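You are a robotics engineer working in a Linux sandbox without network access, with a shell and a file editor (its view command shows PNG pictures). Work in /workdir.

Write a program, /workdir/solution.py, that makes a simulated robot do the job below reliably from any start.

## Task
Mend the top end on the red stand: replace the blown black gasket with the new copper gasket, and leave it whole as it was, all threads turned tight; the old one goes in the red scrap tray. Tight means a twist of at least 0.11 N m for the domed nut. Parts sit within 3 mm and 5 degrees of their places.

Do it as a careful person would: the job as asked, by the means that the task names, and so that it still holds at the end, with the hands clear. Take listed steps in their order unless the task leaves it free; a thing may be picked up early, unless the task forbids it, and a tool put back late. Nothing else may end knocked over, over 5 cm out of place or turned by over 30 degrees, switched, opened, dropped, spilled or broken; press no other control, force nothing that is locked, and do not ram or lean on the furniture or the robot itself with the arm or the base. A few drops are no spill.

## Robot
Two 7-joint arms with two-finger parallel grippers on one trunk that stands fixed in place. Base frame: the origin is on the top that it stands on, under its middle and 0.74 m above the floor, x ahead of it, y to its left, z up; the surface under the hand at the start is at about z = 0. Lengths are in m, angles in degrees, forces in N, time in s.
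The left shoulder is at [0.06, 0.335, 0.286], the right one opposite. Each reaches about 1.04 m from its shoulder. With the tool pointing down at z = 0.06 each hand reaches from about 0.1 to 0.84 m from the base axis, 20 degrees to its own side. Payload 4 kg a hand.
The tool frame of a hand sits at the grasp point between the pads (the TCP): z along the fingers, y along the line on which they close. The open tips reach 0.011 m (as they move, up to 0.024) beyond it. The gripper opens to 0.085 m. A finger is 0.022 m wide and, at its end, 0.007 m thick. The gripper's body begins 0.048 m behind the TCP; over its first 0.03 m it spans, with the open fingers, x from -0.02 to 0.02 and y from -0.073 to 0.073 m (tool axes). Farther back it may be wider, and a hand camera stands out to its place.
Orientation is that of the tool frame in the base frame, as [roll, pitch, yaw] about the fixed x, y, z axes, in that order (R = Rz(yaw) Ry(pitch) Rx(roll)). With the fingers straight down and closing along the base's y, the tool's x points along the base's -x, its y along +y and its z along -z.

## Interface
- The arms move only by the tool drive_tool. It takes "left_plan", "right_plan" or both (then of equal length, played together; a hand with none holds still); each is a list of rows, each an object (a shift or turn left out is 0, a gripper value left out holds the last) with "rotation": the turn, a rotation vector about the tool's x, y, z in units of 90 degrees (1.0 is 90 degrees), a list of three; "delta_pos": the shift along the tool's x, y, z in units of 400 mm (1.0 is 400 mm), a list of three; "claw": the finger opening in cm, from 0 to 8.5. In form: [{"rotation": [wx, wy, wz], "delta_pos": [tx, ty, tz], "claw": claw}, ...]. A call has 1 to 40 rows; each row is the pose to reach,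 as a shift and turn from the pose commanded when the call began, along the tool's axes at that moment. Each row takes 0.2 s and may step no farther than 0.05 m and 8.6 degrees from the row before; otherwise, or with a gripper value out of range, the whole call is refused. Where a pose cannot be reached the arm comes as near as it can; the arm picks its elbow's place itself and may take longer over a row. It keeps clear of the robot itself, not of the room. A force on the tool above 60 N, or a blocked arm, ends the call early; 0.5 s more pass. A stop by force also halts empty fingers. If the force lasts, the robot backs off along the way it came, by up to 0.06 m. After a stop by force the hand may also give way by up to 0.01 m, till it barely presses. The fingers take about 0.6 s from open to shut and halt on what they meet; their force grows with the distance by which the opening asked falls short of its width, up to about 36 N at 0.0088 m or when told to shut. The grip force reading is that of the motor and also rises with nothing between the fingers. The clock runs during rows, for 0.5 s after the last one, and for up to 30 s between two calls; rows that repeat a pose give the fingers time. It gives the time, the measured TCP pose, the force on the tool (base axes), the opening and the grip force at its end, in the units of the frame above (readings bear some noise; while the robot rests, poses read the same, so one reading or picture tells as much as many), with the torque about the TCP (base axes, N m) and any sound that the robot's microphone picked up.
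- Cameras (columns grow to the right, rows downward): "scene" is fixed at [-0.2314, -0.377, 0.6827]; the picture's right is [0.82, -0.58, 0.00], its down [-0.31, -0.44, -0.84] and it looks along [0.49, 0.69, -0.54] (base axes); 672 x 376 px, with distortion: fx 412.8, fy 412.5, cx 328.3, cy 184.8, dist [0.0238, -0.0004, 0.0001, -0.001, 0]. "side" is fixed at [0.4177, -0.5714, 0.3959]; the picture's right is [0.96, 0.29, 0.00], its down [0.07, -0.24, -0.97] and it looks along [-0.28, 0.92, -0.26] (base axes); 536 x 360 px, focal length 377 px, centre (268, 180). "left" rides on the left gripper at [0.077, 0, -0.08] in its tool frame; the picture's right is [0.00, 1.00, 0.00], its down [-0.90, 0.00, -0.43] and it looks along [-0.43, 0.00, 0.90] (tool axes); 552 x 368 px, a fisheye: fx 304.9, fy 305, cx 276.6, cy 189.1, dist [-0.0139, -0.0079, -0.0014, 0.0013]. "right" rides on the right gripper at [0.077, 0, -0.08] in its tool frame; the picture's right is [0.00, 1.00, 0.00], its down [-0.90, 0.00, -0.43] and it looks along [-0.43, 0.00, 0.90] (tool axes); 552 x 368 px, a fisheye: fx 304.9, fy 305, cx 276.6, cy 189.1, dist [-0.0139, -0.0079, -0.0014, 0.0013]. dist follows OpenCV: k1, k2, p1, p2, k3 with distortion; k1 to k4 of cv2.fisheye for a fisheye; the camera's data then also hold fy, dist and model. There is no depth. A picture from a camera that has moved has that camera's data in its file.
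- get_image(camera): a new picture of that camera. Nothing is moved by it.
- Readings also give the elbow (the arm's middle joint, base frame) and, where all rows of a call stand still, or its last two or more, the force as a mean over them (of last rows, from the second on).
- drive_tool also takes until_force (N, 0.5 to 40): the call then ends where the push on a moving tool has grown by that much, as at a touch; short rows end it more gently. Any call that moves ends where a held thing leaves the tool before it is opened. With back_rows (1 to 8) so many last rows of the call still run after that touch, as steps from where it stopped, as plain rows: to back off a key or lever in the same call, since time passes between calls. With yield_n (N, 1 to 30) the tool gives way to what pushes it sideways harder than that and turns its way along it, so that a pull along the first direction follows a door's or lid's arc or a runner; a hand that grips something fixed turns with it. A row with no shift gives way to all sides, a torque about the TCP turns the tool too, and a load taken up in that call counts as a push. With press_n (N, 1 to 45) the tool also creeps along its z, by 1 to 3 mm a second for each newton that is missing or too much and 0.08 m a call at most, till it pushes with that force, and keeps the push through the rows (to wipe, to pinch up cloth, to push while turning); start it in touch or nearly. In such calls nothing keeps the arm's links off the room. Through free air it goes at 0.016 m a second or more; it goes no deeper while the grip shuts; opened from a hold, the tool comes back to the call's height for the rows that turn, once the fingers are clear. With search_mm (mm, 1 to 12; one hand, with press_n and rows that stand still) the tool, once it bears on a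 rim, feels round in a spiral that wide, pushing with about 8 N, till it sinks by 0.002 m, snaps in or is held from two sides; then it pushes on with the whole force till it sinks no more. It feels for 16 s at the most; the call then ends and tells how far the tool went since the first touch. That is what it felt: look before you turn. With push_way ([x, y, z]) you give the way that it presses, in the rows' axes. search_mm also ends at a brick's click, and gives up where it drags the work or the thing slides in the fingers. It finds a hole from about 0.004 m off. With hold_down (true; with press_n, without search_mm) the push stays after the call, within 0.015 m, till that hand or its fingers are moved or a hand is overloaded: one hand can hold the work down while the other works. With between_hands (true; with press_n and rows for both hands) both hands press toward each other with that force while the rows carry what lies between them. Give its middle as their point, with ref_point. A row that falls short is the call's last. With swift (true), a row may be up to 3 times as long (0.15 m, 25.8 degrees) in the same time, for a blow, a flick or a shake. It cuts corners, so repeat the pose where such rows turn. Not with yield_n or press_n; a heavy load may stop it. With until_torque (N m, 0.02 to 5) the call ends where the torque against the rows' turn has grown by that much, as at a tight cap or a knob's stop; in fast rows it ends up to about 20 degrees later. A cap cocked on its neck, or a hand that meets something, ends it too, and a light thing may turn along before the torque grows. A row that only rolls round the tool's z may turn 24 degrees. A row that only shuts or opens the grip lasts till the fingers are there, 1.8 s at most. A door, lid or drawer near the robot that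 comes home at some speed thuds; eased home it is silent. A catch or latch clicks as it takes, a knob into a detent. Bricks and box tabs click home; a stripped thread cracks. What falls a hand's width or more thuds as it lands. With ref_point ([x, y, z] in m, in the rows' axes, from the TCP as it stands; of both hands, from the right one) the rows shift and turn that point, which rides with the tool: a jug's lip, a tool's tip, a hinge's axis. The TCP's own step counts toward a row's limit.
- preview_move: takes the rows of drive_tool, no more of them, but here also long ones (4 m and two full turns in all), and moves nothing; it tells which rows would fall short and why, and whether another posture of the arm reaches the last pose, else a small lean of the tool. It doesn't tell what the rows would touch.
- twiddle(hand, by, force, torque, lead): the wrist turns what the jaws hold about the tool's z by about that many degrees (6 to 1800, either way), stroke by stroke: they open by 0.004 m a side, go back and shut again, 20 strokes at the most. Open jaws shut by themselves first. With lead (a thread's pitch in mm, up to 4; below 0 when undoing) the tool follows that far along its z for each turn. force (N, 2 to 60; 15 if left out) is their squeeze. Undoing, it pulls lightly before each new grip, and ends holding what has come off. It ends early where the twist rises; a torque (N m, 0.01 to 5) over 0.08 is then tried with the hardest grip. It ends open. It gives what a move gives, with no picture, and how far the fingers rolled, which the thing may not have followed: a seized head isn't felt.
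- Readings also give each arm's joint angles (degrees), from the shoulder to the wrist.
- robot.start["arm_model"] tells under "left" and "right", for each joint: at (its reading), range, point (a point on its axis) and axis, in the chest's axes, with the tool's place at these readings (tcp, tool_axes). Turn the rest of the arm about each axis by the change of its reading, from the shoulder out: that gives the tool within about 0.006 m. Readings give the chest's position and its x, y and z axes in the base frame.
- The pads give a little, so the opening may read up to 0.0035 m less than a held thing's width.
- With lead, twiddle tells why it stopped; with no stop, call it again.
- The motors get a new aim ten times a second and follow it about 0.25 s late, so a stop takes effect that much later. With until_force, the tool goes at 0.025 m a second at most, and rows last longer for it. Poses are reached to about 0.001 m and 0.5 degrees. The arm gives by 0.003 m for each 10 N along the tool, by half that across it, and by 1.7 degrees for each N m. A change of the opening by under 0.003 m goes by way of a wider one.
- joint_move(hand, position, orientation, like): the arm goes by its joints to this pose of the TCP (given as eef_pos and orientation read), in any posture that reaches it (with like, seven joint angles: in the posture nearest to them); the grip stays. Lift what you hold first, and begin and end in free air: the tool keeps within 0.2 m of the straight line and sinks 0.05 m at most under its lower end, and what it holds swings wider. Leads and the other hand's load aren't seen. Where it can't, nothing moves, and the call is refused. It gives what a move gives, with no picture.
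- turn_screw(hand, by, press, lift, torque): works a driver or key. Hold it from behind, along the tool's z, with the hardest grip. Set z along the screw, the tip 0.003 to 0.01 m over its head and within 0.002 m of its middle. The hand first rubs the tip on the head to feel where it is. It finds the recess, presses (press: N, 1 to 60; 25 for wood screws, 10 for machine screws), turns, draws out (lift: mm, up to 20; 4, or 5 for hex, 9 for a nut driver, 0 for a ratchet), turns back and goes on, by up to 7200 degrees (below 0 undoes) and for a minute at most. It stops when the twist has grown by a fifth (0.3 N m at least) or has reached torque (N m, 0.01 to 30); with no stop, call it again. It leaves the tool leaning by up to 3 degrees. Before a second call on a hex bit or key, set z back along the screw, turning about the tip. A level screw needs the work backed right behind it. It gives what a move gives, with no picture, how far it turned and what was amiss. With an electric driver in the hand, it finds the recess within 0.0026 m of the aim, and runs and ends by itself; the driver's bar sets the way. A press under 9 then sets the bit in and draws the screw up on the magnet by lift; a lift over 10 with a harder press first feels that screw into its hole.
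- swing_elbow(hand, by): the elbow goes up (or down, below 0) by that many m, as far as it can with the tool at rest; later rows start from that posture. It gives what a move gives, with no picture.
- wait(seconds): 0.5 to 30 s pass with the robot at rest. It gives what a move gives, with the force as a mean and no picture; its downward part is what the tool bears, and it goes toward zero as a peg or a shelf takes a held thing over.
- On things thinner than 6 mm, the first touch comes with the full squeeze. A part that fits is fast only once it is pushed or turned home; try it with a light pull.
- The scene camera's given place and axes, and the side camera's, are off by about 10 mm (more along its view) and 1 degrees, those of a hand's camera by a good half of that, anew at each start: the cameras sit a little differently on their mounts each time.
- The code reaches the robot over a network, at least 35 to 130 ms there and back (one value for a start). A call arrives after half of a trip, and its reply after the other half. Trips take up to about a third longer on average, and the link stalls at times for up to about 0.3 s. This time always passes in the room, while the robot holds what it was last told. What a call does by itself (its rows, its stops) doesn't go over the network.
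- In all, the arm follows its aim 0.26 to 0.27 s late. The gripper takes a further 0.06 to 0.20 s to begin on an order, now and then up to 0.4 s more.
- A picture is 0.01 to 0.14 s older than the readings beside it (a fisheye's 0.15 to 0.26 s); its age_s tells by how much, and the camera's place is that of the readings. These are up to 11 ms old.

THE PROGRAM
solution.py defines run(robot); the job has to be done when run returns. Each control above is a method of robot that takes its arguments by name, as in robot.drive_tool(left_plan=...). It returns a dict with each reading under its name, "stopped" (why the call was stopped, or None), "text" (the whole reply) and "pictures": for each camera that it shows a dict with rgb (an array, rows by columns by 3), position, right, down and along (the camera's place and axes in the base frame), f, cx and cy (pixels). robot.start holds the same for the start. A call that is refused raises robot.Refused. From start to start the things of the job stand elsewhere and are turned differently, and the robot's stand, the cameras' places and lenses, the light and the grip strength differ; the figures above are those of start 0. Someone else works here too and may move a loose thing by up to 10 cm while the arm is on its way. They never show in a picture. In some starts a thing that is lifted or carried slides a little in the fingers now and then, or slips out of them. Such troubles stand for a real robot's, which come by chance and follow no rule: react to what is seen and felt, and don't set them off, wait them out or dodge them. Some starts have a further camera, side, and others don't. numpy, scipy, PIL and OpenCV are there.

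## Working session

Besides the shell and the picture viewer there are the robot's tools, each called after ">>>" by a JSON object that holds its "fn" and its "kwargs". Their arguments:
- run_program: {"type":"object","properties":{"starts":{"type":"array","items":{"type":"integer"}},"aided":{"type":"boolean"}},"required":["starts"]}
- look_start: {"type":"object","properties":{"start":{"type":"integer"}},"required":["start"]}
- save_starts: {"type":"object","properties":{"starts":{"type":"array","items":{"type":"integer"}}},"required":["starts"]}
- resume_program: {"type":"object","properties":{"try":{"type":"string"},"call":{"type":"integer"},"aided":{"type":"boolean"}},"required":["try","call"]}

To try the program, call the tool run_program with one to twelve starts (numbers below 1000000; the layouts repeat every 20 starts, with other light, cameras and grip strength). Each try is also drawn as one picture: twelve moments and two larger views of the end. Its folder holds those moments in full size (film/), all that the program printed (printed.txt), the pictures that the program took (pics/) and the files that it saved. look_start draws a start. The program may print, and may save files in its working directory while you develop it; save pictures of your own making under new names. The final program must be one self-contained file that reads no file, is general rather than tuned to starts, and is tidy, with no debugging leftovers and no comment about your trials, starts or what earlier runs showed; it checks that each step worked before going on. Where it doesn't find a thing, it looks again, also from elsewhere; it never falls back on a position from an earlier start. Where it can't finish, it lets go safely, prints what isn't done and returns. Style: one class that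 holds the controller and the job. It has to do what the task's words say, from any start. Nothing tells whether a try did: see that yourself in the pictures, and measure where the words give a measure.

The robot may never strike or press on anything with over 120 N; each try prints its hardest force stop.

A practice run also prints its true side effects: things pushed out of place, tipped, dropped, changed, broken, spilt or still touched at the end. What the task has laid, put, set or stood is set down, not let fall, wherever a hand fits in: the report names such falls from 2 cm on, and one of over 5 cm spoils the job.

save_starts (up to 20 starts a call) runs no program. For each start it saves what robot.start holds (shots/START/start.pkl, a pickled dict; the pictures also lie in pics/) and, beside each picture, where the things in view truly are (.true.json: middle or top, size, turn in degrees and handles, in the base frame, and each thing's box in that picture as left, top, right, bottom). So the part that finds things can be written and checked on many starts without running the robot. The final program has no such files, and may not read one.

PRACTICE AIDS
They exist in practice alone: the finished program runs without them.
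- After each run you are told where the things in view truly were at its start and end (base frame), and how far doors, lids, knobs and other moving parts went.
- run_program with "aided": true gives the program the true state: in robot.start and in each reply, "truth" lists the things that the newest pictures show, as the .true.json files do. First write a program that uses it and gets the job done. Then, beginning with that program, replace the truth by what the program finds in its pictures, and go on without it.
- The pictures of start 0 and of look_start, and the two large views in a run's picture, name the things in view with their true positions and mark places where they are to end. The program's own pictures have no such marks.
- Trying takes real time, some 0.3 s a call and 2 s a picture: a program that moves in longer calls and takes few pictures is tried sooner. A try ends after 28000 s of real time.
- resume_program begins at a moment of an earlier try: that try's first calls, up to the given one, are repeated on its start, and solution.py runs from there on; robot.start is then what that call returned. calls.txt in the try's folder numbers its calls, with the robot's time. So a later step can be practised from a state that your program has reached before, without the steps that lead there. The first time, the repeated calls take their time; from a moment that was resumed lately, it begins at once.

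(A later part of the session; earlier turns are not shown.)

View /workdir/runs/046_start208/film.png

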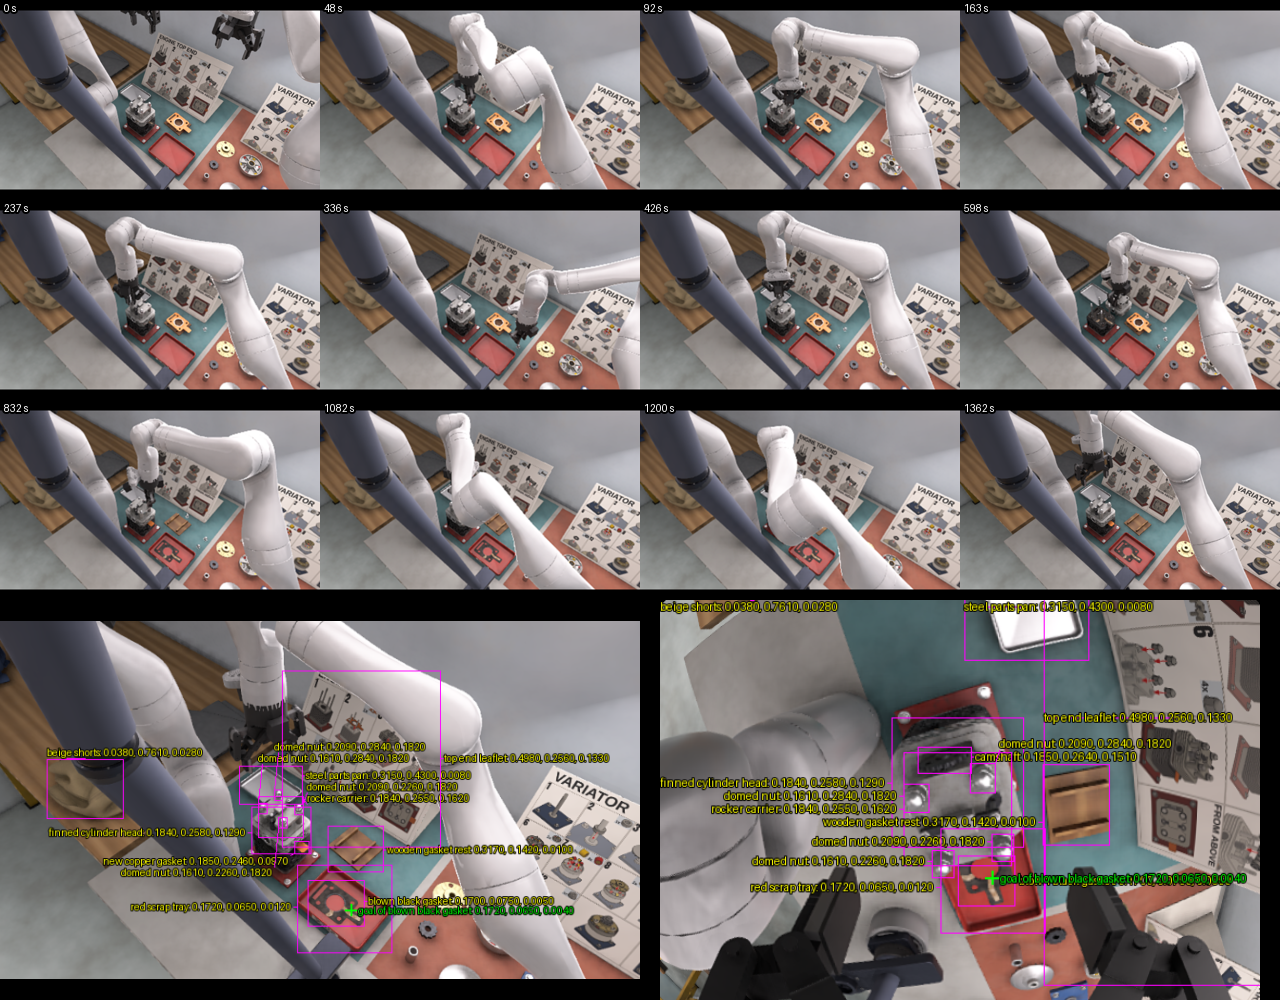

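```bash
cd /workdir; python - <<'E'
import itertools
for s in (204,200,202,205,208):
    rows=[l.split() for l in open(f'runs/046_start{s}/calls.txt')]
    t=[float(r[1]) for r in rows]; k=[r[3] for r in rows]
    d=[(t[i],round(t[i]-t[i-1],1)) for i in range(1,len(t)) if k[i]=='drive_tool']
    print(s,[x for tt,x in d if x>5.5 and tt<560])
E
cat runs/046_start208/pics/663_right.json | head -c 300; ls runs/046_start200/pics | tail -4
```

```text
204 [7.1, 10.7, 10.8, 10.1, 10.4, 10.2, 10.4, 11.3, 8.6, 6.5, 11.5, 10.4, 11.1, 11.1, 11.1, 10.5, 10.5, 8.6, 6.6, 10.6, 10.6, 11.1, 11.1, 10.6, 10.9, 10.5, 8.6, 6.3, 10.6, 10.2, 10.0, 10.6, 10.4, 10.0, 10.4, 5.6, 6.2, 8.6]
200 [6.4, 10.9, 10.9, 11.2, 11.3, 11.3, 11.1, 10.8, 8.6, 7.4, 7.1, 7.1, 7.4, 7.8, 8.0, 7.7, 7.7, 7.8, 7.7, 7.4, 6.7, 6.8, 11.1, 11.5, 11.6, 11.7, 12.0, 12.0, 11.2, 8.6, 6.5, 11.5, 12.4, 11.5, 10.7, 11.3, 10.9, 10.9, 5.8, 6.3]
202 [6.2, 11.1, 11.2, 11.1, 11.4, 10.9, 10.8, 10.7, 7.2, 6.2, 7.2, 7.1, 6.8, 7.5, 7.1, 7.5, 7.0, 7.3, 7.5, 7.0, 6.9, 7.2, 6.7, 11.6, 11.1, 11.3, 11.4, 11.2, 11.5, 11.2, 8.6, 6.5, 11.3, 11.1, 10.9, 11.1, 10.9, 10.7, 11.0, 8.6, 6.2, 5.7, 6.3, 5.8]
205 [6.0, 11.9, 11.9, 11.6, 11.7, 11.8, 11.2, 11.0, 7.6, 7.3, 7.2, 7.4, 7.3, 7.3, 7.5, 7.5, 7.7, 7.1, 7.5, 7.1, 7.1, 8.4, 6.7, 11.4, 11.2, 12.1, 11.4, 11.0, 11.4, 11.1, 8.7, 6.7, 11.5, 11.7, 11.3, 11.7, 11.0, 11.0, 11.2, 6.9, 6.3]
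208 [6.4, 11.4, 11.0, 11.4, 11.6, 12.5, 10.9, 10.9, 5.8, 7.6, 5.8, 7.2, 11.8, 11.8, 11.6, 11.7, 11.9, 11.6, 11.6, 8.6, 7.4, 8.0, 8.3, 7.7, 6.7, 7.1, 8.0, 7.2, 8.0, 6.7, 6.8]
{"position": [0.2189, 0.3571, 0.3797], "right": [0.9543, -0.2989, -0.003], "down": [-0.2687, -0.8622, 0.4294], "along": [-0.1309, -0.409, -0.9031], "f": 304.9, "cx": 276.6, "cy": 189.1, "fy": 305.0, "dist": [-0.0139, -0.0079, -0.0014, 0.0013], "model": "fisheye", "age_s": 0.188}483_right.json
483_right.png
578_right.json
578_right.png
```

```bash
cd /workdir; for r in 022 023 029 030 034 035 039; do for d in runs/${r}_start*; do n=$(grep -c -E "slipped|not where it should|shifted|Could not" $d/printed.txt); if [ "$n" != 0 ]; then echo "$d: $(grep -E "slipped|not where it should|shifted|Could not|Stopped" $d/printed.txt | cut -c1-70 | head -4 | tr '\n' '|')"; fi; done; done
```

```text
runs/030_start163: nut 1 is not where it should be: looking for it.|
runs/030_start164: nut 3 is not where it should be: looking for it.|Stopped: nut 3 is nowhere to be seen. Not done: screw on the nuts, che|
runs/030_start165: nut 3 is not where it should be: looking for it.|Stopped: there is no free place on the bench. Not done: screw on the n|
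runs/030_start168: The head has slipped out of the fingers.|Stopped: there is no way for the arm. Not done: put the head back, scr|
runs/030_start170: The load has slipped out of the fingers.|nut 4 is not where it should be: looking for it.|Stopped: nut 4 is nowhere to be seen. Not done: screw on the nuts, che|
runs/034_start178: nut 2 is not where it should be: looking for it.|
runs/034_start179: nut 2 is not where it should be: looking for it.|
runs/034_start180: nut 1 is not where it should be: looking for it.|
runs/035_start146: The head has slipped out of the fingers.|The head has slipped out of the fingers.|Could not put the head back: the head does not go onto its seat.|Could not put the head back: the head does not go onto its seat.|
runs/035_start150: nut 1 is not where it should be: looking for it.|
runs/035_start164: The new gasket has slipped out of the fingers.|nut 1 is not where it should be: looking for it.|
runs/035_start170: The head has slipped out of the fingers.|
runs/039_start187: The nut has slipped out of the fingers.|nut 3 is not where it should be: looking for it.|
runs/039_start188: nut 1 is not where it should be: looking for it.|
runs/039_start194: The nut has slipped out of the fingers.|nut 4 is not where it should be: looking for it.|The nut has slipped out of the fingers.|nut 2 is not where it should be: looking for it.|
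runs/039_start195: The head has slipped out of the fingers.|nut 2 is not where it should be: looking for it.|
runs/039_start196: nut 1 is not where it should be: looking for it.|
```

>>> {"fn": "run_program", "kwargs": {"starts": [146,164,165,168,170,178,180,187,188,194,195,196]}}

```text
start 146: the program ran to its end; ended at 1267 s after 535 calls; force stops 0; side effects: none; picture: runs/047_start146/film.png
truly, at the start (base frame, m): new copper gasket middle [0.318, 0.024, 0.021], turned -97.0 degrees; finned cylinder head middle [0.184, 0.158, 0.129], turned -90.0 degrees; camshaft middle [0.185, 0.165, 0.151], turned -90.0 degrees; rocker carrier middle [0.185, 0.155, 0.162], turned -90.0 degrees; domed nut middle [0.161, 0.184, 0.182], turned -90.0 degrees; domed nut middle [0.209, 0.184, 0.182], turned -90.0 degrees; domed nut middle [0.161, 0.126, 0.182], turned -90.0 degrees; domed nut middle [0.209, 0.126, 0.182], turned -90.0 degrees; blown black gasket middle [0.185, 0.145, 0.097], turned -90.0 degrees; scrap tray top [0.172, -0.035, 0.004], turned -90.0 degrees; top end leaflet middle [0.496, 0.204, 0.133], turned -94.0 degrees; wooden gasket rest middle [0.32, 0.04, 0.01], turned -97.0 degrees
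truly, at the end (base frame, m): new copper gasket middle [0.184, 0.145, 0.097], turned -90.0 degrees; finned cylinder head middle [0.184, 0.158, 0.129], turned -90.0 degrees; camshaft middle [0.185, 0.165, 0.151], turned -90.0 degrees; rocker carrier middle [0.185, 0.155, 0.162], turned -90.0 degrees; domed nut middle [0.161, 0.184, 0.182], turned 138.0 degrees; domed nut middle [0.209, 0.184, 0.182], turned 132.0 degrees; domed nut middle [0.161, 0.126, 0.182], turned 130.0 degrees; domed nut middle [0.209, 0.126, 0.182], turned 131.0 degrees; blown black gasket middle [0.174, -0.044, 0.005], turned 89.0 degrees; scrap tray top [0.172, -0.035, 0.004], turned -90.0 degrees; red scrap tray middle [0.172, -0.035, 0.012], turned -90.0 degrees; wooden gasket rest middle [0.32, 0.04, 0.01], turned -97.0 degrees; steel parts pan middle [0.315, 0.33, 0.008], turned -90.0 degrees; beige shorts middle [0.038, 0.661, 0.028], its own corners (two of the hem, then the upper outer ends) [[-0.037, 0.653, 0.001], [0.053, 0.754, 0.002], [0.003, 0.711, 0.023], [0.137, 0.7, 0.001]], the middle of its top edge [0.099, 0.715, 0.017], 20% lying open; top end leaflet middle [0.496, 0.204, 0.133], turned -94.0 degrees
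The nut has slipped out of the fingers.
nut 4 is not where it should be: looking for it.
nut 1 is tight: 0.25 N m
nut 2 is tight: 0.23 N m
nut 3 is tight: 0.24 N m
nut 4 is tight: 0.26 N m
The top end is mended.

start 164: the program ran to its end; ended at 1181 s after 521 calls; force stops 0; side effects: none; picture: runs/047_start164/film.png
truly, at the start (base frame, m): new copper gasket middle [0.313, -0.055, 0.021], turned -88.0 degrees; finned cylinder head middle [0.184, 0.108, 0.129], turned -90.0 degrees; camshaft middle [0.185, 0.115, 0.151], turned -90.0 degrees; rocker carrier middle [0.185, 0.105, 0.162], turned -90.0 degrees; domed nut middle [0.161, 0.134, 0.182], turned -90.0 degrees; domed nut middle [0.209, 0.134, 0.182], turned -90.0 degrees; domed nut middle [0.161, 0.076, 0.182], turned -90.0 degrees; domed nut middle [0.209, 0.076, 0.182], turned -90.0 degrees; blown black gasket middle [0.185, 0.095, 0.097], turned -90.0 degrees; scrap tray top [0.172, -0.085, 0.004], turned -90.0 degrees; top end leaflet middle [0.501, 0.054, 0.133], turned -85.0 degrees; steel parts pan middle [0.315, 0.28, 0.008], turned -90.0 degrees; folded grey shorts middle [0.342, 0.611, 0.024], turned 1.0 degrees; wooden gasket rest middle [0.313, -0.039, 0.01], turned -88.0 degrees; folded grey shorts middle [0.356, 0.604, 0.008], turned -1.0 degrees
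truly, at the end (base frame, m): new copper gasket middle [0.185, 0.094, 0.097], turned -90.0 degrees; finned cylinder head middle [0.185, 0.108, 0.129], turned -90.0 degrees; camshaft middle [0.186, 0.114, 0.151], turned -90.0 degrees; rocker carrier middle [0.184, 0.105, 0.162], turned -90.0 degrees; domed nut middle [0.161, 0.134, 0.182], turned 137.0 degrees; domed nut middle [0.209, 0.134, 0.182], turned 131.0 degrees; domed nut middle [0.161, 0.076, 0.182], turned 135.0 degrees; domed nut middle [0.209, 0.076, 0.182], turned 130.0 degrees; blown black gasket middle [0.172, -0.092, 0.005], turned 90.0 degrees; scrap tray top [0.172, -0.085, 0.004], turned -90.0 degrees; red scrap tray middle [0.172, -0.085, 0.012], turned -90.0 degrees; wooden gasket rest middle [0.313, -0.039, 0.01], turned -88.0 degrees; steel parts pan middle [0.315, 0.28, 0.008], turned -90.0 degrees; beige shorts middle [0.038, 0.611, 0.028], its own corners (two of the hem, then the upper outer ends) [[-0.037, 0.603, 0.001], [0.053, 0.704, 0.002], [0.003, 0.661, 0.023], [0.137, 0.65, 0.001]], the middle of its top edge [0.099, 0.665, 0.017], 20% lying open; top end leaflet middle [0.501, 0.054, 0.133], turned -85.0 degrees
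The old gasket has slipped out of the fingers.
nut 1 is tight: 0.20 N m
nut 2 is tight: 0.23 N m
nut 3 is tight: 0.22 N m
nut 4 is tight: 0.24 N m
The top end is mended.

start 165: the program ran to its end; ended at 1218 s after 514 calls; force stops 0; side effects: none; picture: runs/047_start165/film.png
truly, at the start (base frame, m): new copper gasket middle [0.326, 0.077, 0.021], turned -89.0 degrees; finned cylinder head middle [0.184, 0.209, 0.129], turned -90.0 degrees; camshaft middle [0.185, 0.215, 0.151], turned -90.0 degrees; rocker carrier middle [0.185, 0.205, 0.162], turned -90.0 degrees; domed nut middle [0.161, 0.234, 0.182], turned -90.0 degrees; domed nut middle [0.209, 0.234, 0.182], turned -90.0 degrees; domed nut middle [0.161, 0.176, 0.182], turned -90.0 degrees; domed nut middle [0.209, 0.176, 0.182], turned -90.0 degrees; blown black gasket middle [0.185, 0.195, 0.097], turned -90.0 degrees; scrap tray top [0.172, 0.015, 0.004], turned -90.0 degrees; top end leaflet middle [0.513, 0.25, 0.133], turned -86.0 degrees; wooden gasket rest middle [0.325, 0.092, 0.01], turned -89.0 degrees; steel parts pan middle [0.315, 0.38, 0.008], turned -90.0 degrees; folded grey shorts middle [0.342, 0.712, 0.024], turned 1.0 degrees; folded grey shorts middle [0.356, 0.705, 0.008], turned -1.0 degrees; ramp plate middle [0.35, -0.15, 0.007], turned -90.0 degrees
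truly, at the end (base frame, m): new copper gasket middle [0.185, 0.195, 0.097], turned -91.0 degrees; finned cylinder head middle [0.184, 0.208, 0.129], turned -90.0 degrees; camshaft middle [0.185, 0.214, 0.151], turned -90.0 degrees; rocker carrier middle [0.184, 0.205, 0.162], turned -90.0 degrees; domed nut middle [0.161, 0.234, 0.182], turned -94.0 degrees; domed nut middle [0.209, 0.234, 0.182], turned 139.0 degrees; domed nut middle [0.161, 0.176, 0.182], turned 143.0 degrees; domed nut middle [0.209, 0.176, 0.182], turned 136.0 degrees; blown black gasket middle [0.171, 0.024, 0.005], turned -91.0 degrees; scrap tray top [0.172, 0.015, 0.004], turned -90.0 degrees; red scrap tray middle [0.172, 0.015, 0.012], turned -90.0 degrees; wooden gasket rest middle [0.325, 0.092, 0.01], turned -89.0 degrees; steel parts pan middle [0.315, 0.38, 0.008], turned -90.0 degrees; beige shorts middle [0.037, 0.711, 0.028], its own corners (two of the hem, then the upper outer ends) [[-0.037, 0.703, 0.001], [0.053, 0.804, 0.002], [0.003, 0.761, 0.023], [0.137, 0.75, 0.001]], the middle of its top edge [0.099, 0.765, 0.017], 20% lying open; top end leaflet middle [0.513, 0.25, 0.133], turned -86.0 degrees
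nut 1 is tight: 0.18 N m
nut 2 is tight: 0.18 N m
nut 3 is tight: 0.19 N m
nut 4 is tight: 0.20 N m
The top end is mended.

start 168: the program ran to its end; ended at 1377 s after 625 calls; force stops 0; side effects: none; picture: runs/047_start168/film.png
truly, at the start (base frame, m): new copper gasket middle [0.315, 0.127, 0.021], turned -95.0 degrees; finned cylinder head middle [0.184, 0.259, 0.129], turned -90.0 degrees; camshaft middle [0.185, 0.265, 0.151], turned -90.0 degrees; rocker carrier middle [0.185, 0.255, 0.162], turned -90.0 degrees; domed nut middle [0.161, 0.284, 0.182], turned -90.0 degrees; domed nut middle [0.209, 0.284, 0.182], turned -90.0 degrees; domed nut middle [0.161, 0.226, 0.182], turned -90.0 degrees; domed nut middle [0.209, 0.226, 0.182], turned -90.0 degrees; blown black gasket middle [0.185, 0.245, 0.097], turned -90.0 degrees; scrap tray top [0.172, 0.065, 0.004], turned -90.0 degrees; top end leaflet middle [0.498, 0.257, 0.133], turned -89.0 degrees
truly, at the end (base frame, m): new copper gasket middle [0.185, 0.245, 0.097], turned -90.0 degrees; finned cylinder head middle [0.183, 0.258, 0.129], turned -90.0 degrees; camshaft middle [0.185, 0.265, 0.151], turned -90.0 degrees; rocker carrier middle [0.184, 0.255, 0.162], turned -90.0 degrees; domed nut middle [0.161, 0.284, 0.182], turned -110.0 degrees; domed nut middle [0.209, 0.284, 0.182], turned 144.0 degrees; domed nut middle [0.161, 0.226, 0.182], turned -93.0 degrees; domed nut middle [0.209, 0.226, 0.182], turned 142.0 degrees; blown black gasket middle [0.172, 0.074, 0.005], turned -90.0 degrees; scrap tray top [0.172, 0.065, 0.004], turned -90.0 degrees; wooden gasket rest middle [0.317, 0.142, 0.01], turned -95.0 degrees; steel parts pan middle [0.315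, 0.43, 0.008], turned -90.0 degrees; red scrap tray middle [0.172, 0.065, 0.012], turned -90.0 degrees; top end leaflet middle [0.498, 0.257, 0.133], turned -89.0 degrees; beige shorts middle [0.037, 0.761, 0.028], its own corners (two of the hem, then the upper outer ends) [[-0.037, 0.753, 0.001], [0.053, 0.854, 0.002], [0.003, 0.811, 0.023], [0.137, 0.8, 0.001]], the middle of its top edge [0.099, 0.815, 0.017], 20% lying open
nut 1 is tight: 0.16 N m
nut 2 is tight: 0.15 N m
nut 3 is tight: 0.18 N m
nut 4 is tight: 0.17 N m
The top end is mended.

start 170: the program ran to its end; ended at 1170 s after 498 calls; force stops 0; side effects: none; picture: runs/047_start170/film.png
truly, at the start (base frame, m): new copper gasket middle [0.417, -0.104, 0.021], turned -93.0 degrees; finned cylinder head middle [0.284, 0.109, 0.129], turned -90.0 degrees; camshaft middle [0.285, 0.115, 0.151], turned -90.0 degrees; rocker carrier middle [0.285, 0.105, 0.162], turned -90.0 degrees; domed nut middle [0.261, 0.134, 0.182], turned -90.0 degrees; domed nut middle [0.309, 0.134, 0.182], turned -90.0 degrees; domed nut middle [0.261, 0.076, 0.182], turned -90.0 degrees; domed nut middle [0.309, 0.076, 0.182], turned -90.0 degrees; blown black gasket middle [0.285, 0.095, 0.097], turned -90.0 degrees; scrap tray top [0.267, -0.053, 0.004], turned -99.0 degrees; wooden gasket rest middle [0.417, -0.089, 0.01], turned -93.0 degrees; red scrap tray middle [0.267, -0.053, 0.012], turned -99.0 degrees; long steel sleeve middle [0.275, -0.255, 0.02], turned -90.0 degrees; black starter ratchet middle [0.35, -0.25, 0.005], turned -90.0 degrees; ramp plate middle [0.45, -0.25, 0.007], turned -90.0 degrees; top end leaflet middle [0.591, 0.149, 0.133], turned -86.0 degrees
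truly, at the end (base frame, m): new copper gasket middle [0.285, 0.095, 0.097], turned -90.0 degrees; finned cylinder head middle [0.284, 0.109, 0.129], turned -90.0 degrees; camshaft middle [0.285, 0.115, 0.151], turned -90.0 degrees; rocker carrier middle [0.284, 0.105, 0.162], turned -91.0 degrees; domed nut middle [0.261, 0.134, 0.182], turned 134.0 degrees; domed nut middle [0.309, 0.134, 0.182], turned 128.0 degrees; domed nut middle [0.261, 0.076, 0.182], turned 131.0 degrees; domed nut middle [0.309, 0.076, 0.182], turned 126.0 degrees; blown black gasket middle [0.268, -0.045, 0.005], turned -99.0 degrees; scrap tray top [0.267, -0.053, 0.004], turned -98.0 degrees; red scrap tray middle [0.267, -0.053, 0.012], turned -98.0 degrees; steel parts pan middle [0.415, 0.28, 0.008], turned -90.0 degrees; wooden gasket rest middle [0.417, -0.089, 0.01], turned -93.0 degrees; top end leaflet middle [0.591, 0.149, 0.133], turned -86.0 degrees; beige shorts middle [0.137, 0.611, 0.028], its own corners (two of the hem, then the upper outer ends) [[0.063, 0.603, 0.001], [0.153, 0.704, 0.002], [0.103, 0.661, 0.023], [0.237, 0.65, 0.001]], the middle of its top edge [0.199, 0.665, 0.017], 20% lying open
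nut 1 is tight: 0.18 N m
nut 2 is tight: 0.17 N m
nut 3 is tight: 0.16 N m
nut 4 is tight: 0.15 N m
The top end is mended.

start 178: the program ran to its end; ended at 1259 s after 570 calls; force stops 0; side effects: none; picture: runs/047_start178/film.png
truly, at the start (base frame, m): new copper gasket middle [0.306, -0.068, 0.021], turned -86.0 degrees; finned cylinder head middle [0.184, 0.109, 0.129], turned -90.0 degrees; camshaft middle [0.185, 0.115, 0.151], turned -90.0 degrees; rocker carrier middle [0.185, 0.105, 0.162], turned -90.0 degrees; domed nut middle [0.161, 0.134, 0.182], turned -90.0 degrees; domed nut middle [0.209, 0.134, 0.182], turned -90.0 degrees; domed nut middle [0.161, 0.076, 0.182], turned -90.0 degrees; domed nut middle [0.209, 0.076, 0.182], turned -90.0 degrees; blown black gasket middle [0.185, 0.095, 0.097], turned -90.0 degrees; scrap tray top [0.172, -0.085, 0.004], turned -90.0 degrees; top end leaflet middle [0.49, 0.128, 0.133], turned -93.0 degrees
truly, at the end (base frame, m): new copper gasket middle [0.184, 0.094, 0.097], turned -90.0 degrees; finned cylinder head middle [0.184, 0.109, 0.129], turned -90.0 degrees; camshaft middle [0.185, 0.116, 0.151], turned -90.0 degrees; rocker carrier middle [0.184, 0.105, 0.162], turned -90.0 degrees; domed nut middle [0.161, 0.134, 0.182], turned 138.0 degrees; domed nut middle [0.209, 0.134, 0.182], turned 66.0 degrees; domed nut middle [0.161, 0.076, 0.182], turned 131.0 degrees; domed nut middle [0.209, 0.076, 0.182], turned 127.0 degrees; blown black gasket middle [0.171, -0.091, 0.005], turned 90.0 degrees; scrap tray top [0.172, -0.085, 0.004], turned -90.0 degrees; red scrap tray middle [0.172, -0.085, 0.012], turned -90.0 degrees; wooden gasket rest middle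 [0.305, -0.052, 0.01], turned -86.0 degrees; steel parts pan middle [0.315, 0.283, 0.008], turned -90.0 degrees; beige shorts middle [0.037, 0.611, 0.028], its own corners (two of the hem, then the upper outer ends) [[-0.037, 0.603, 0.001], [0.053, 0.704, 0.002], [0.003, 0.661, 0.023], [0.137, 0.65, 0.001]], the middle of its top edge [0.099, 0.665, 0.017], 20% lying open; top end leaflet middle [0.49, 0.128, 0.133], turned -93.0 degrees
nut 3 is not where it should be: looking for it.
nut 1 is tight: 0.24 N m
nut 2 is tight: 0.20 N m
nut 3 is tight: 0.28 N m
nut 4 is tight: 0.24 N m
The top end is mended.

start 180: the program ran to its end; ended at 1309 s after 587 calls; force stops 0; side effects: none; picture: runs/047_start180/film.png
truly, at the start (base frame, m): new copper gasket middle [0.328, 0.023, 0.021], turned -78.0 degrees; finned cylinder head middle [0.184, 0.209, 0.129], turned -90.0 degrees; camshaft middle [0.185, 0.215, 0.151], turned -90.0 degrees; rocker carrier middle [0.185, 0.205, 0.162], turned -90.0 degrees; domed nut middle [0.161, 0.234, 0.182], turned -90.0 degrees; domed nut middle [0.209, 0.234, 0.182], turned -90.0 degrees; domed nut middle [0.161, 0.176, 0.182], turned -90.0 degrees; domed nut middle [0.209, 0.176, 0.182], turned -90.0 degrees; blown black gasket middle [0.185, 0.195, 0.097], turned -90.0 degrees; scrap tray top [0.172, 0.015, 0.004], turned -90.0 degrees; top end leaflet middle [0.511, 0.147, 0.133], turned -94.0 degrees; wooden gasket rest middle [0.325, 0.039, 0.01], turned -78.0 degrees; ramp plate middle [0.35, -0.15, 0.007], turned -90.0 degrees; steel parts pan middle [0.315, 0.38, 0.008], turned -90.0 degrees
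truly, at the end (base frame, m): new copper gasket middle [0.185, 0.194, 0.097], turned -90.0 degrees; finned cylinder head middle [0.184, 0.209, 0.129], turned -90.0 degrees; camshaft middle [0.185, 0.215, 0.151], turned -90.0 degrees; rocker carrier middle [0.184, 0.205, 0.162], turned -90.0 degrees; domed nut middle [0.161, 0.234, 0.182], turned -99.0 degrees; domed nut middle [0.209, 0.234, 0.182], turned 129.0 degrees; domed nut middle [0.161, 0.176, 0.182], turned -105.0 degrees; domed nut middle [0.209, 0.176, 0.182], turned 130.0 degrees; blown black gasket middle [0.173, 0.023, 0.005], turned -89.0 degrees; scrap tray top [0.172, 0.015, 0.004], turned -90.0 degrees; red scrap tray middle [0.172, 0.015, 0.012], turned -90.0 degrees; wooden gasket rest middle [0.325, 0.039, 0.01], turned -78.0 degrees; steel parts pan middle [0.315, 0.38, 0.008], turned -90.0 degrees; beige shorts middle [0.037, 0.711, 0.028], its own corners (two of the hem, then the upper outer ends) [[-0.037, 0.703, 0.001], [0.053, 0.804, 0.002], [0.003, 0.761, 0.023], [0.137, 0.75, 0.001]], the middle of its top edge [0.099, 0.765, 0.017], 20% lying open; top end leaflet middle [0.511, 0.147, 0.133], turned -94.0 degrees
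nut 4 is not where it should be: looking for it.
nut 1 is tight: 0.24 N m
nut 2 is tight: 0.26 N m
nut 3 is tight: 0.27 N m
nut 4 is tight: 0.28 N m
The top end is mended.

start 187: the program ran to its end; ended at 1227 s after 530 calls; force stops 0; side effects: none; picture: runs/047_start187/film.png
truly, at the start (base frame, m): new copper gasket middle [0.412, 0.085, 0.021], turned -90.0 degrees; finned cylinder head middle [0.284, 0.208, 0.129], turned -90.0 degrees; camshaft middle [0.285, 0.215, 0.151], turned -90.0 degrees; rocker carrier middle [0.285, 0.205, 0.162], turned -90.0 degrees; domed nut middle [0.261, 0.234, 0.182], turned -90.0 degrees; domed nut middle [0.309, 0.234, 0.182], turned -90.0 degrees; domed nut middle [0.261, 0.176, 0.182], turned -90.0 degrees; domed nut middle [0.309, 0.176, 0.182], turned -90.0 degrees; blown black gasket middle [0.285, 0.195, 0.097], turned -90.0 degrees; scrap tray top [0.272, 0.015, 0.004], turned -90.0 degrees; steel parts pan middle [0.415, 0.38, 0.008], turned -90.0 degrees; folded grey shorts middle [0.442, 0.711, 0.024], turned 1.0 degrees; folded grey shorts middle [0.456, 0.704, 0.008], turned -1.0 degrees
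truly, at the end (base frame, m): new copper gasket middle [0.286, 0.195, 0.097], turned -90.0 degrees; finned cylinder head middle [0.285, 0.208, 0.129], turned -90.0 degrees; camshaft middle [0.285, 0.215, 0.151], turned -90.0 degrees; rocker carrier middle [0.284, 0.205, 0.162], turned -90.0 degrees; domed nut middle [0.261, 0.234, 0.182], turned 121.0 degrees; domed nut middle [0.309, 0.234, 0.182], turned 125.0 degrees; domed nut middle [0.261, 0.176, 0.182], turned 128.0 degrees; domed nut middle [0.309, 0.176, 0.182], turned 123.0 degrees; blown black gasket middle [0.272, 0.025, 0.005], turned -91.0 degrees; scrap tray top [0.272, 0.015, 0.004], turned -90.0 degrees; wooden gasket rest middle [0.412, 0.1, 0.01], turned -90.0 degrees; red scrap tray middle [0.272, 0.015, 0.012], turned -90.0 degrees; steel parts pan middle [0.415, 0.38, 0.008], turned -90.0 degrees; top end leaflet middle [0.585, 0.192, 0.133], turned -91.0 degrees; beige shorts middle [0.138, 0.711, 0.028], its own corners (two of the hem, then the upper outer ends) [[0.063, 0.703, 0.001], [0.153, 0.804, 0.002], [0.103, 0.761, 0.023], [0.237, 0.75, 0.001]], the middle of its top edge [0.199, 0.765, 0.017], 20% lying open
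nut 1 is tight: 0.21 N m
nut 2 is tight: 0.21 N m
nut 3 is tight: 0.23 N m
nut 4 is tight: 0.23 N m
The top end is mended.

start 188: the program ran to its end; ended at 1387 s after 586 calls; force stops 0; side effects: none; picture: runs/047_start188/film.png
truly, at the start (base frame, m): new copper gasket middle [0.315, 0.127, 0.021], turned -95.0 degrees; finned cylinder head middle [0.184, 0.259, 0.129], turned -90.0 degrees; camshaft middle [0.185, 0.265, 0.151], turned -90.0 degrees; rocker carrier middle [0.185, 0.255, 0.162], turned -90.0 degrees; domed nut middle [0.161, 0.284, 0.182], turned -90.0 degrees; domed nut middle [0.209, 0.284, 0.182], turned -90.0 degrees; domed nut middle [0.161, 0.226, 0.182], turned -90.0 degrees; domed nut middle [0.209, 0.226, 0.182], turned -90.0 degrees; blown black gasket middle [0.185, 0.245, 0.097], turned -90.0 degrees; scrap tray top [0.172, 0.065, 0.004], turned -90.0 degrees; top end leaflet middle [0.498, 0.257, 0.133], turned -89.0 degrees; wooden gasket rest middle [0.317, 0.142, 0.01], turned -95.0 degrees; ramp plate middle [0.35, -0.1, 0.007], turned -90.0 degrees; black starter ratchet middle [0.25, -0.1, 0.005], turned -90.0 degrees; red scrap tray middle [0.172, 0.065, 0.012], turned -90.0 degrees; long steel sleeve middle [0.175, -0.105, 0.02], turned -90.0 degrees
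truly, at the end (base frame, m): new copper gasket middle [0.185, 0.245, 0.097], turned -90.0 degrees; finned cylinder head middle [0.184, 0.259, 0.129], turned -90.0 degrees; camshaft middle [0.184, 0.265, 0.151], turned -90.0 degrees; rocker carrier middle [0.184, 0.255, 0.162], turned -90.0 degrees; domed nut middle [0.161, 0.284, 0.182], turned -119.0 degrees; domed nut middle [0.209, 0.284, 0.182], turned 137.0 degrees; domed nut middle [0.161, 0.226, 0.182], turned -98.0 degrees; domed nut middle [0.209, 0.226, 0.182], turned 135.0 degrees; blown black gasket middle [0.172, 0.073, 0.005], turned -90.0 degrees; scrap tray top [0.172, 0.065, 0.004], turned -90.0 degrees; wooden gasket rest middle [0.317, 0.142, 0.01], turned -95.0 degrees; steel parts pan middle [0.315, 0.43, 0.008], turned -90.0 degrees; red scrap tray middle [0.172, 0.065, 0.012], turned -90.0 degrees; top end leaflet middle [0.498, 0.257, 0.133], turned -89.0 degrees; beige shorts middle [0.037, 0.761, 0.028], its own corners (two of the hem, then the upper outer ends) [[-0.037, 0.753, 0.001], [0.053, 0.854, 0.002], [0.003, 0.811, 0.023], [0.137, 0.8, 0.001]], the middle of its top edge [0.099, 0.815, 0.017], 20% lying open
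nut 1 is tight: 0.21 N m
nut 2 is tight: 0.21 N m
nut 3 is tight: 0.16 N m
nut 4 is tight: 0.22 N m
The top end is mended.

start 194: the program ran to its end; ended at 1491 s after 709 calls; force stops 0; side effects: none; picture: runs/047_start194/film.png
truly, at the start (base frame, m): new copper gasket middle [0.317, 0.022, 0.021], turned -90.0 degrees; finned cylinder head middle [0.184, 0.108, 0.129], turned -90.0 degrees; camshaft middle [0.185, 0.115, 0.151], turned -90.0 degrees; rocker carrier middle [0.185, 0.105, 0.162], turned -90.0 degrees; domed nut middle [0.161, 0.134, 0.182], turned -90.0 degrees; domed nut middle [0.209, 0.134, 0.182], turned -90.0 degrees; domed nut middle [0.161, 0.076, 0.182], turned -90.0 degrees; domed nut middle [0.209, 0.076, 0.182], turned -90.0 degrees; blown black gasket middle [0.185, 0.095, 0.097], turned -90.0 degrees; scrap tray top [0.172, -0.085, 0.004], turned -90.0 degrees; top end leaflet middle [0.518, 0.086, 0.133], turned -90.0 degrees
truly, at the end (base frame, m): new copper gasket middle [0.186, 0.095, 0.097], turned -90.0 degrees; finned cylinder head middle [0.184, 0.108, 0.129], turned -90.0 degrees; camshaft middle [0.185, 0.115, 0.151], turned -90.0 degrees; rocker carrier middle [0.185, 0.105, 0.162], turned -90.0 degrees; domed nut middle [0.161, 0.134, 0.182], turned 135.0 degrees; domed nut middle [0.209, 0.134, 0.182], turned -111.0 degrees; domed nut middle [0.161, 0.076, 0.182], turned 131.0 degrees; domed nut middle [0.209, 0.076, 0.182], turned 113.0 degrees; blown black gasket middle [0.173, -0.093, 0.005], turned 90.0 degrees; scrap tray top [0.172, -0.085, 0.004], turned -90.0 degrees; wooden gasket rest middle [0.317, 0.038, 0.01], turned -90.0 degrees; red scrap tray middle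 [0.172, -0.085, 0.012], turned -90.0 degrees; steel parts pan middle [0.315, 0.28, 0.008], turned -90.0 degrees; beige shorts middle [0.038, 0.611, 0.028], its own corners (two of the hem, then the upper outer ends) [[-0.037, 0.603, 0.001], [0.053, 0.704, 0.002], [0.003, 0.661, 0.023], [0.137, 0.65, 0.001]], the middle of its top edge [0.099, 0.665, 0.017], 20% lying open; top end leaflet middle [0.518, 0.086, 0.133], turned -90.0 degrees
The head has slipped out of the fingers.
nut 3 is not where it should be: looking for it.
The nut has slipped out of the fingers.
nut 3 is not where it should be: looking for it.
The nut has slipped out of the fingers.
nut 1 is tight: 0.28 N m
nut 2 is tight: 0.25 N m
nut 3 is tight: 0.24 N m
nut 4 is tight: 0.21 N m
The top end is mended.

start 195: the program ran to its end; ended at 1253 s after 559 calls; force stops 0; side effects: none; picture: runs/047_start195/film.png
truly, at the start (base frame, m): new copper gasket middle [0.341, 0.012, 0.021], turned -99.0 degrees; finned cylinder head middle [0.184, 0.108, 0.129], turned -90.0 degrees; camshaft middle [0.185, 0.115, 0.151], turned -90.0 degrees; rocker carrier middle [0.185, 0.105, 0.162], turned -90.0 degrees; domed nut middle [0.161, 0.134, 0.182], turned -90.0 degrees; domed nut middle [0.209, 0.134, 0.182], turned -90.0 degrees; domed nut middle [0.161, 0.076, 0.182], turned -90.0 degrees; domed nut middle [0.209, 0.076, 0.182], turned -90.0 degrees; blown black gasket middle [0.185, 0.095, 0.097], turned -90.0 degrees; scrap tray top [0.172, -0.085, 0.004], turned -90.0 degrees; top end leaflet middle [0.519, 0.164, 0.133], turned -91.0 degrees; wooden gasket rest middle [0.343, 0.027, 0.01], turned -99.0 degrees; ramp plate middle [0.35, -0.25, 0.007], turned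 -90.0 degrees
truly, at the end (base frame, m): new copper gasket middle [0.185, 0.095, 0.097], turned -90.0 degrees; finned cylinder head middle [0.184, 0.108, 0.129], turned -90.0 degrees; camshaft middle [0.185, 0.114, 0.151], turned -90.0 degrees; rocker carrier middle [0.184, 0.105, 0.162], turned -90.0 degrees; domed nut middle [0.161, 0.134, 0.182], turned -107.0 degrees; domed nut middle [0.209, 0.134, 0.182], turned 127.0 degrees; domed nut middle [0.161, 0.076, 0.182], turned 132.0 degrees; domed nut middle [0.209, 0.076, 0.182], turned 126.0 degrees; blown black gasket middle [0.17, -0.091, 0.005], turned 90.0 degrees; scrap tray top [0.172, -0.085, 0.004], turned -90.0 degrees; red scrap tray middle [0.172, -0.085, 0.012], turned -90.0 degrees; wooden gasket rest middle [0.343, 0.027, 0.01], turned -99.0 degrees; steel parts pan middle [0.315, 0.28, 0.008], turned -90.0 degrees; beige shorts middle [0.038, 0.611, 0.028], its own corners (two of the hem, then the upper outer ends) [[-0.037, 0.603, 0.001], [0.053, 0.704, 0.002], [0.003, 0.661, 0.023], [0.137, 0.65, 0.001]], the middle of its top edge [0.099, 0.665, 0.017], 20% lying open; top end leaflet middle [0.519, 0.164, 0.133], turned -91.0 degrees
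nut 2 is not where it should be: looking for it.
nut 1 is tight: 0.23 N m
nut 2 is tight: 0.28 N m
nut 3 is tight: 0.23 N m
nut 4 is tight: 0.21 N m
The top end is mended.

start 196: the program ran to its end; ended at 1210 s after 491 calls; force stops 0; side effects: none; picture: runs/047_start196/film.png
truly, at the start (base frame, m): new copper gasket middle [0.346, 0.028, 0.021], turned -92.0 degrees; finned cylinder head middle [0.234, 0.209, 0.129], turned -90.0 degrees; camshaft middle [0.235, 0.215, 0.151], turned -90.0 degrees; rocker carrier middle [0.235, 0.205, 0.162], turned -90.0 degrees; domed nut middle [0.211, 0.234, 0.182], turned -90.0 degrees; domed nut middle [0.259, 0.234, 0.182], turned -90.0 degrees; domed nut middle [0.211, 0.176, 0.182], turned -90.0 degrees; domed nut middle [0.259, 0.176, 0.182], turned -90.0 degrees; blown black gasket middle [0.235, 0.195, 0.097], turned -90.0 degrees; scrap tray top [0.222, 0.015, 0.004], turned -90.0 degrees; top end leaflet middle [0.529, 0.251, 0.133], turned -90.0 degrees; wooden gasket rest middle [0.347, 0.043, 0.01], turned -92.0 degrees; ramp plate middle [0.4, -0.15, 0.007], turned -90.0 degrees
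truly, at the end (base frame, m): new copper gasket middle [0.235, 0.195, 0.097], turned -90.0 degrees; finned cylinder head middle [0.235, 0.208, 0.129], turned -90.0 degrees; camshaft middle [0.236, 0.214, 0.151], turned -90.0 degrees; rocker carrier middle [0.234, 0.205, 0.162], turned -90.0 degrees; domed nut middle [0.211, 0.234, 0.182], turned 139.0 degrees; domed nut middle [0.259, 0.234, 0.182], turned 136.0 degrees; domed nut middle [0.211, 0.176, 0.182], turned 137.0 degrees; domed nut middle [0.259, 0.176, 0.182], turned 133.0 degrees; blown black gasket middle [0.222, 0.024, 0.005], turned -89.0 degrees; scrap tray top [0.222, 0.015, 0.004], turned -90.0 degrees; red scrap tray middle [0.222, 0.015, 0.012], turned -90.0 degrees; wooden gasket rest middle [0.347, 0.043, 0.01], turned -92.0 degrees; steel parts pan middle [0.365, 0.38, 0.008], turned -90.0 degrees; top end leaflet middle [0.529, 0.251, 0.133], turned -90.0 degrees; beige shorts middle [0.087, 0.711, 0.028], its own corners (two of the hem, then the upper outer ends) [[0.013, 0.703, 0.001], [0.103, 0.804, 0.002], [0.053, 0.761, 0.023], [0.187, 0.75, 0.001]], the middle of its top edge [0.149, 0.765, 0.017], 20% lying open
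nut 1 is tight: 0.15 N m
nut 2 is tight: 0.18 N m
nut 3 is tight: 0.15 N m
nut 4 is tight: 0.16 N m
The top end is mended.
```

View /workdir/runs/047_start194/film.png

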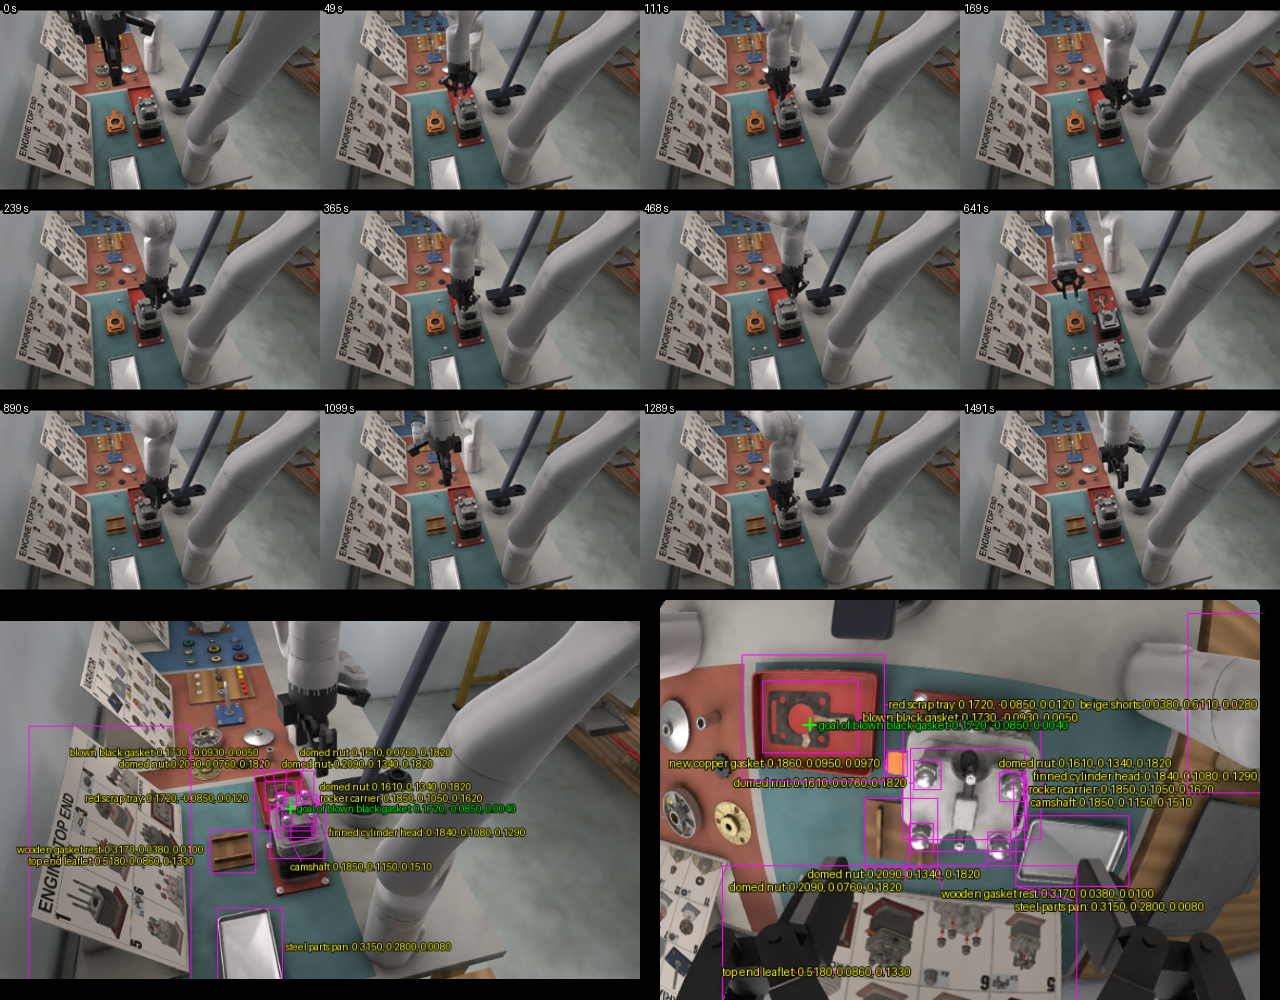

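```bash
cd /workdir; cmp solution.py dev/job.py && cmp solution.py runs/047_start194/solution.py && echo same; grep -n -i -E "open\(|truth|import (os|pickle|json)|start [0-9]|trial|debug|TODO" solution.py; grep -n "print(" solution.py
```

```text
same
283:                print(f'The {self.held[0]["name"] if self.held else "nut"} has slipped out of the fingers.')
1058:        print(f'{nut["name"]} is not where it should be: looking for it.')
1170:                    print(f'{nut["name"]} is tight: {twist:.2f} N m')
1315:        print('The rocker carrier has shifted on the head: setting it right.')
1421:                print(f'Stopped. Not done: {", ".join(name for name, _ in steps[done:])}.')
1423:        print('The top end is mended.')
1431:            print(f'Could not {name}: {trouble}.')
1437:            print(f'The hand could not be drawn clear: {trouble}.')
```

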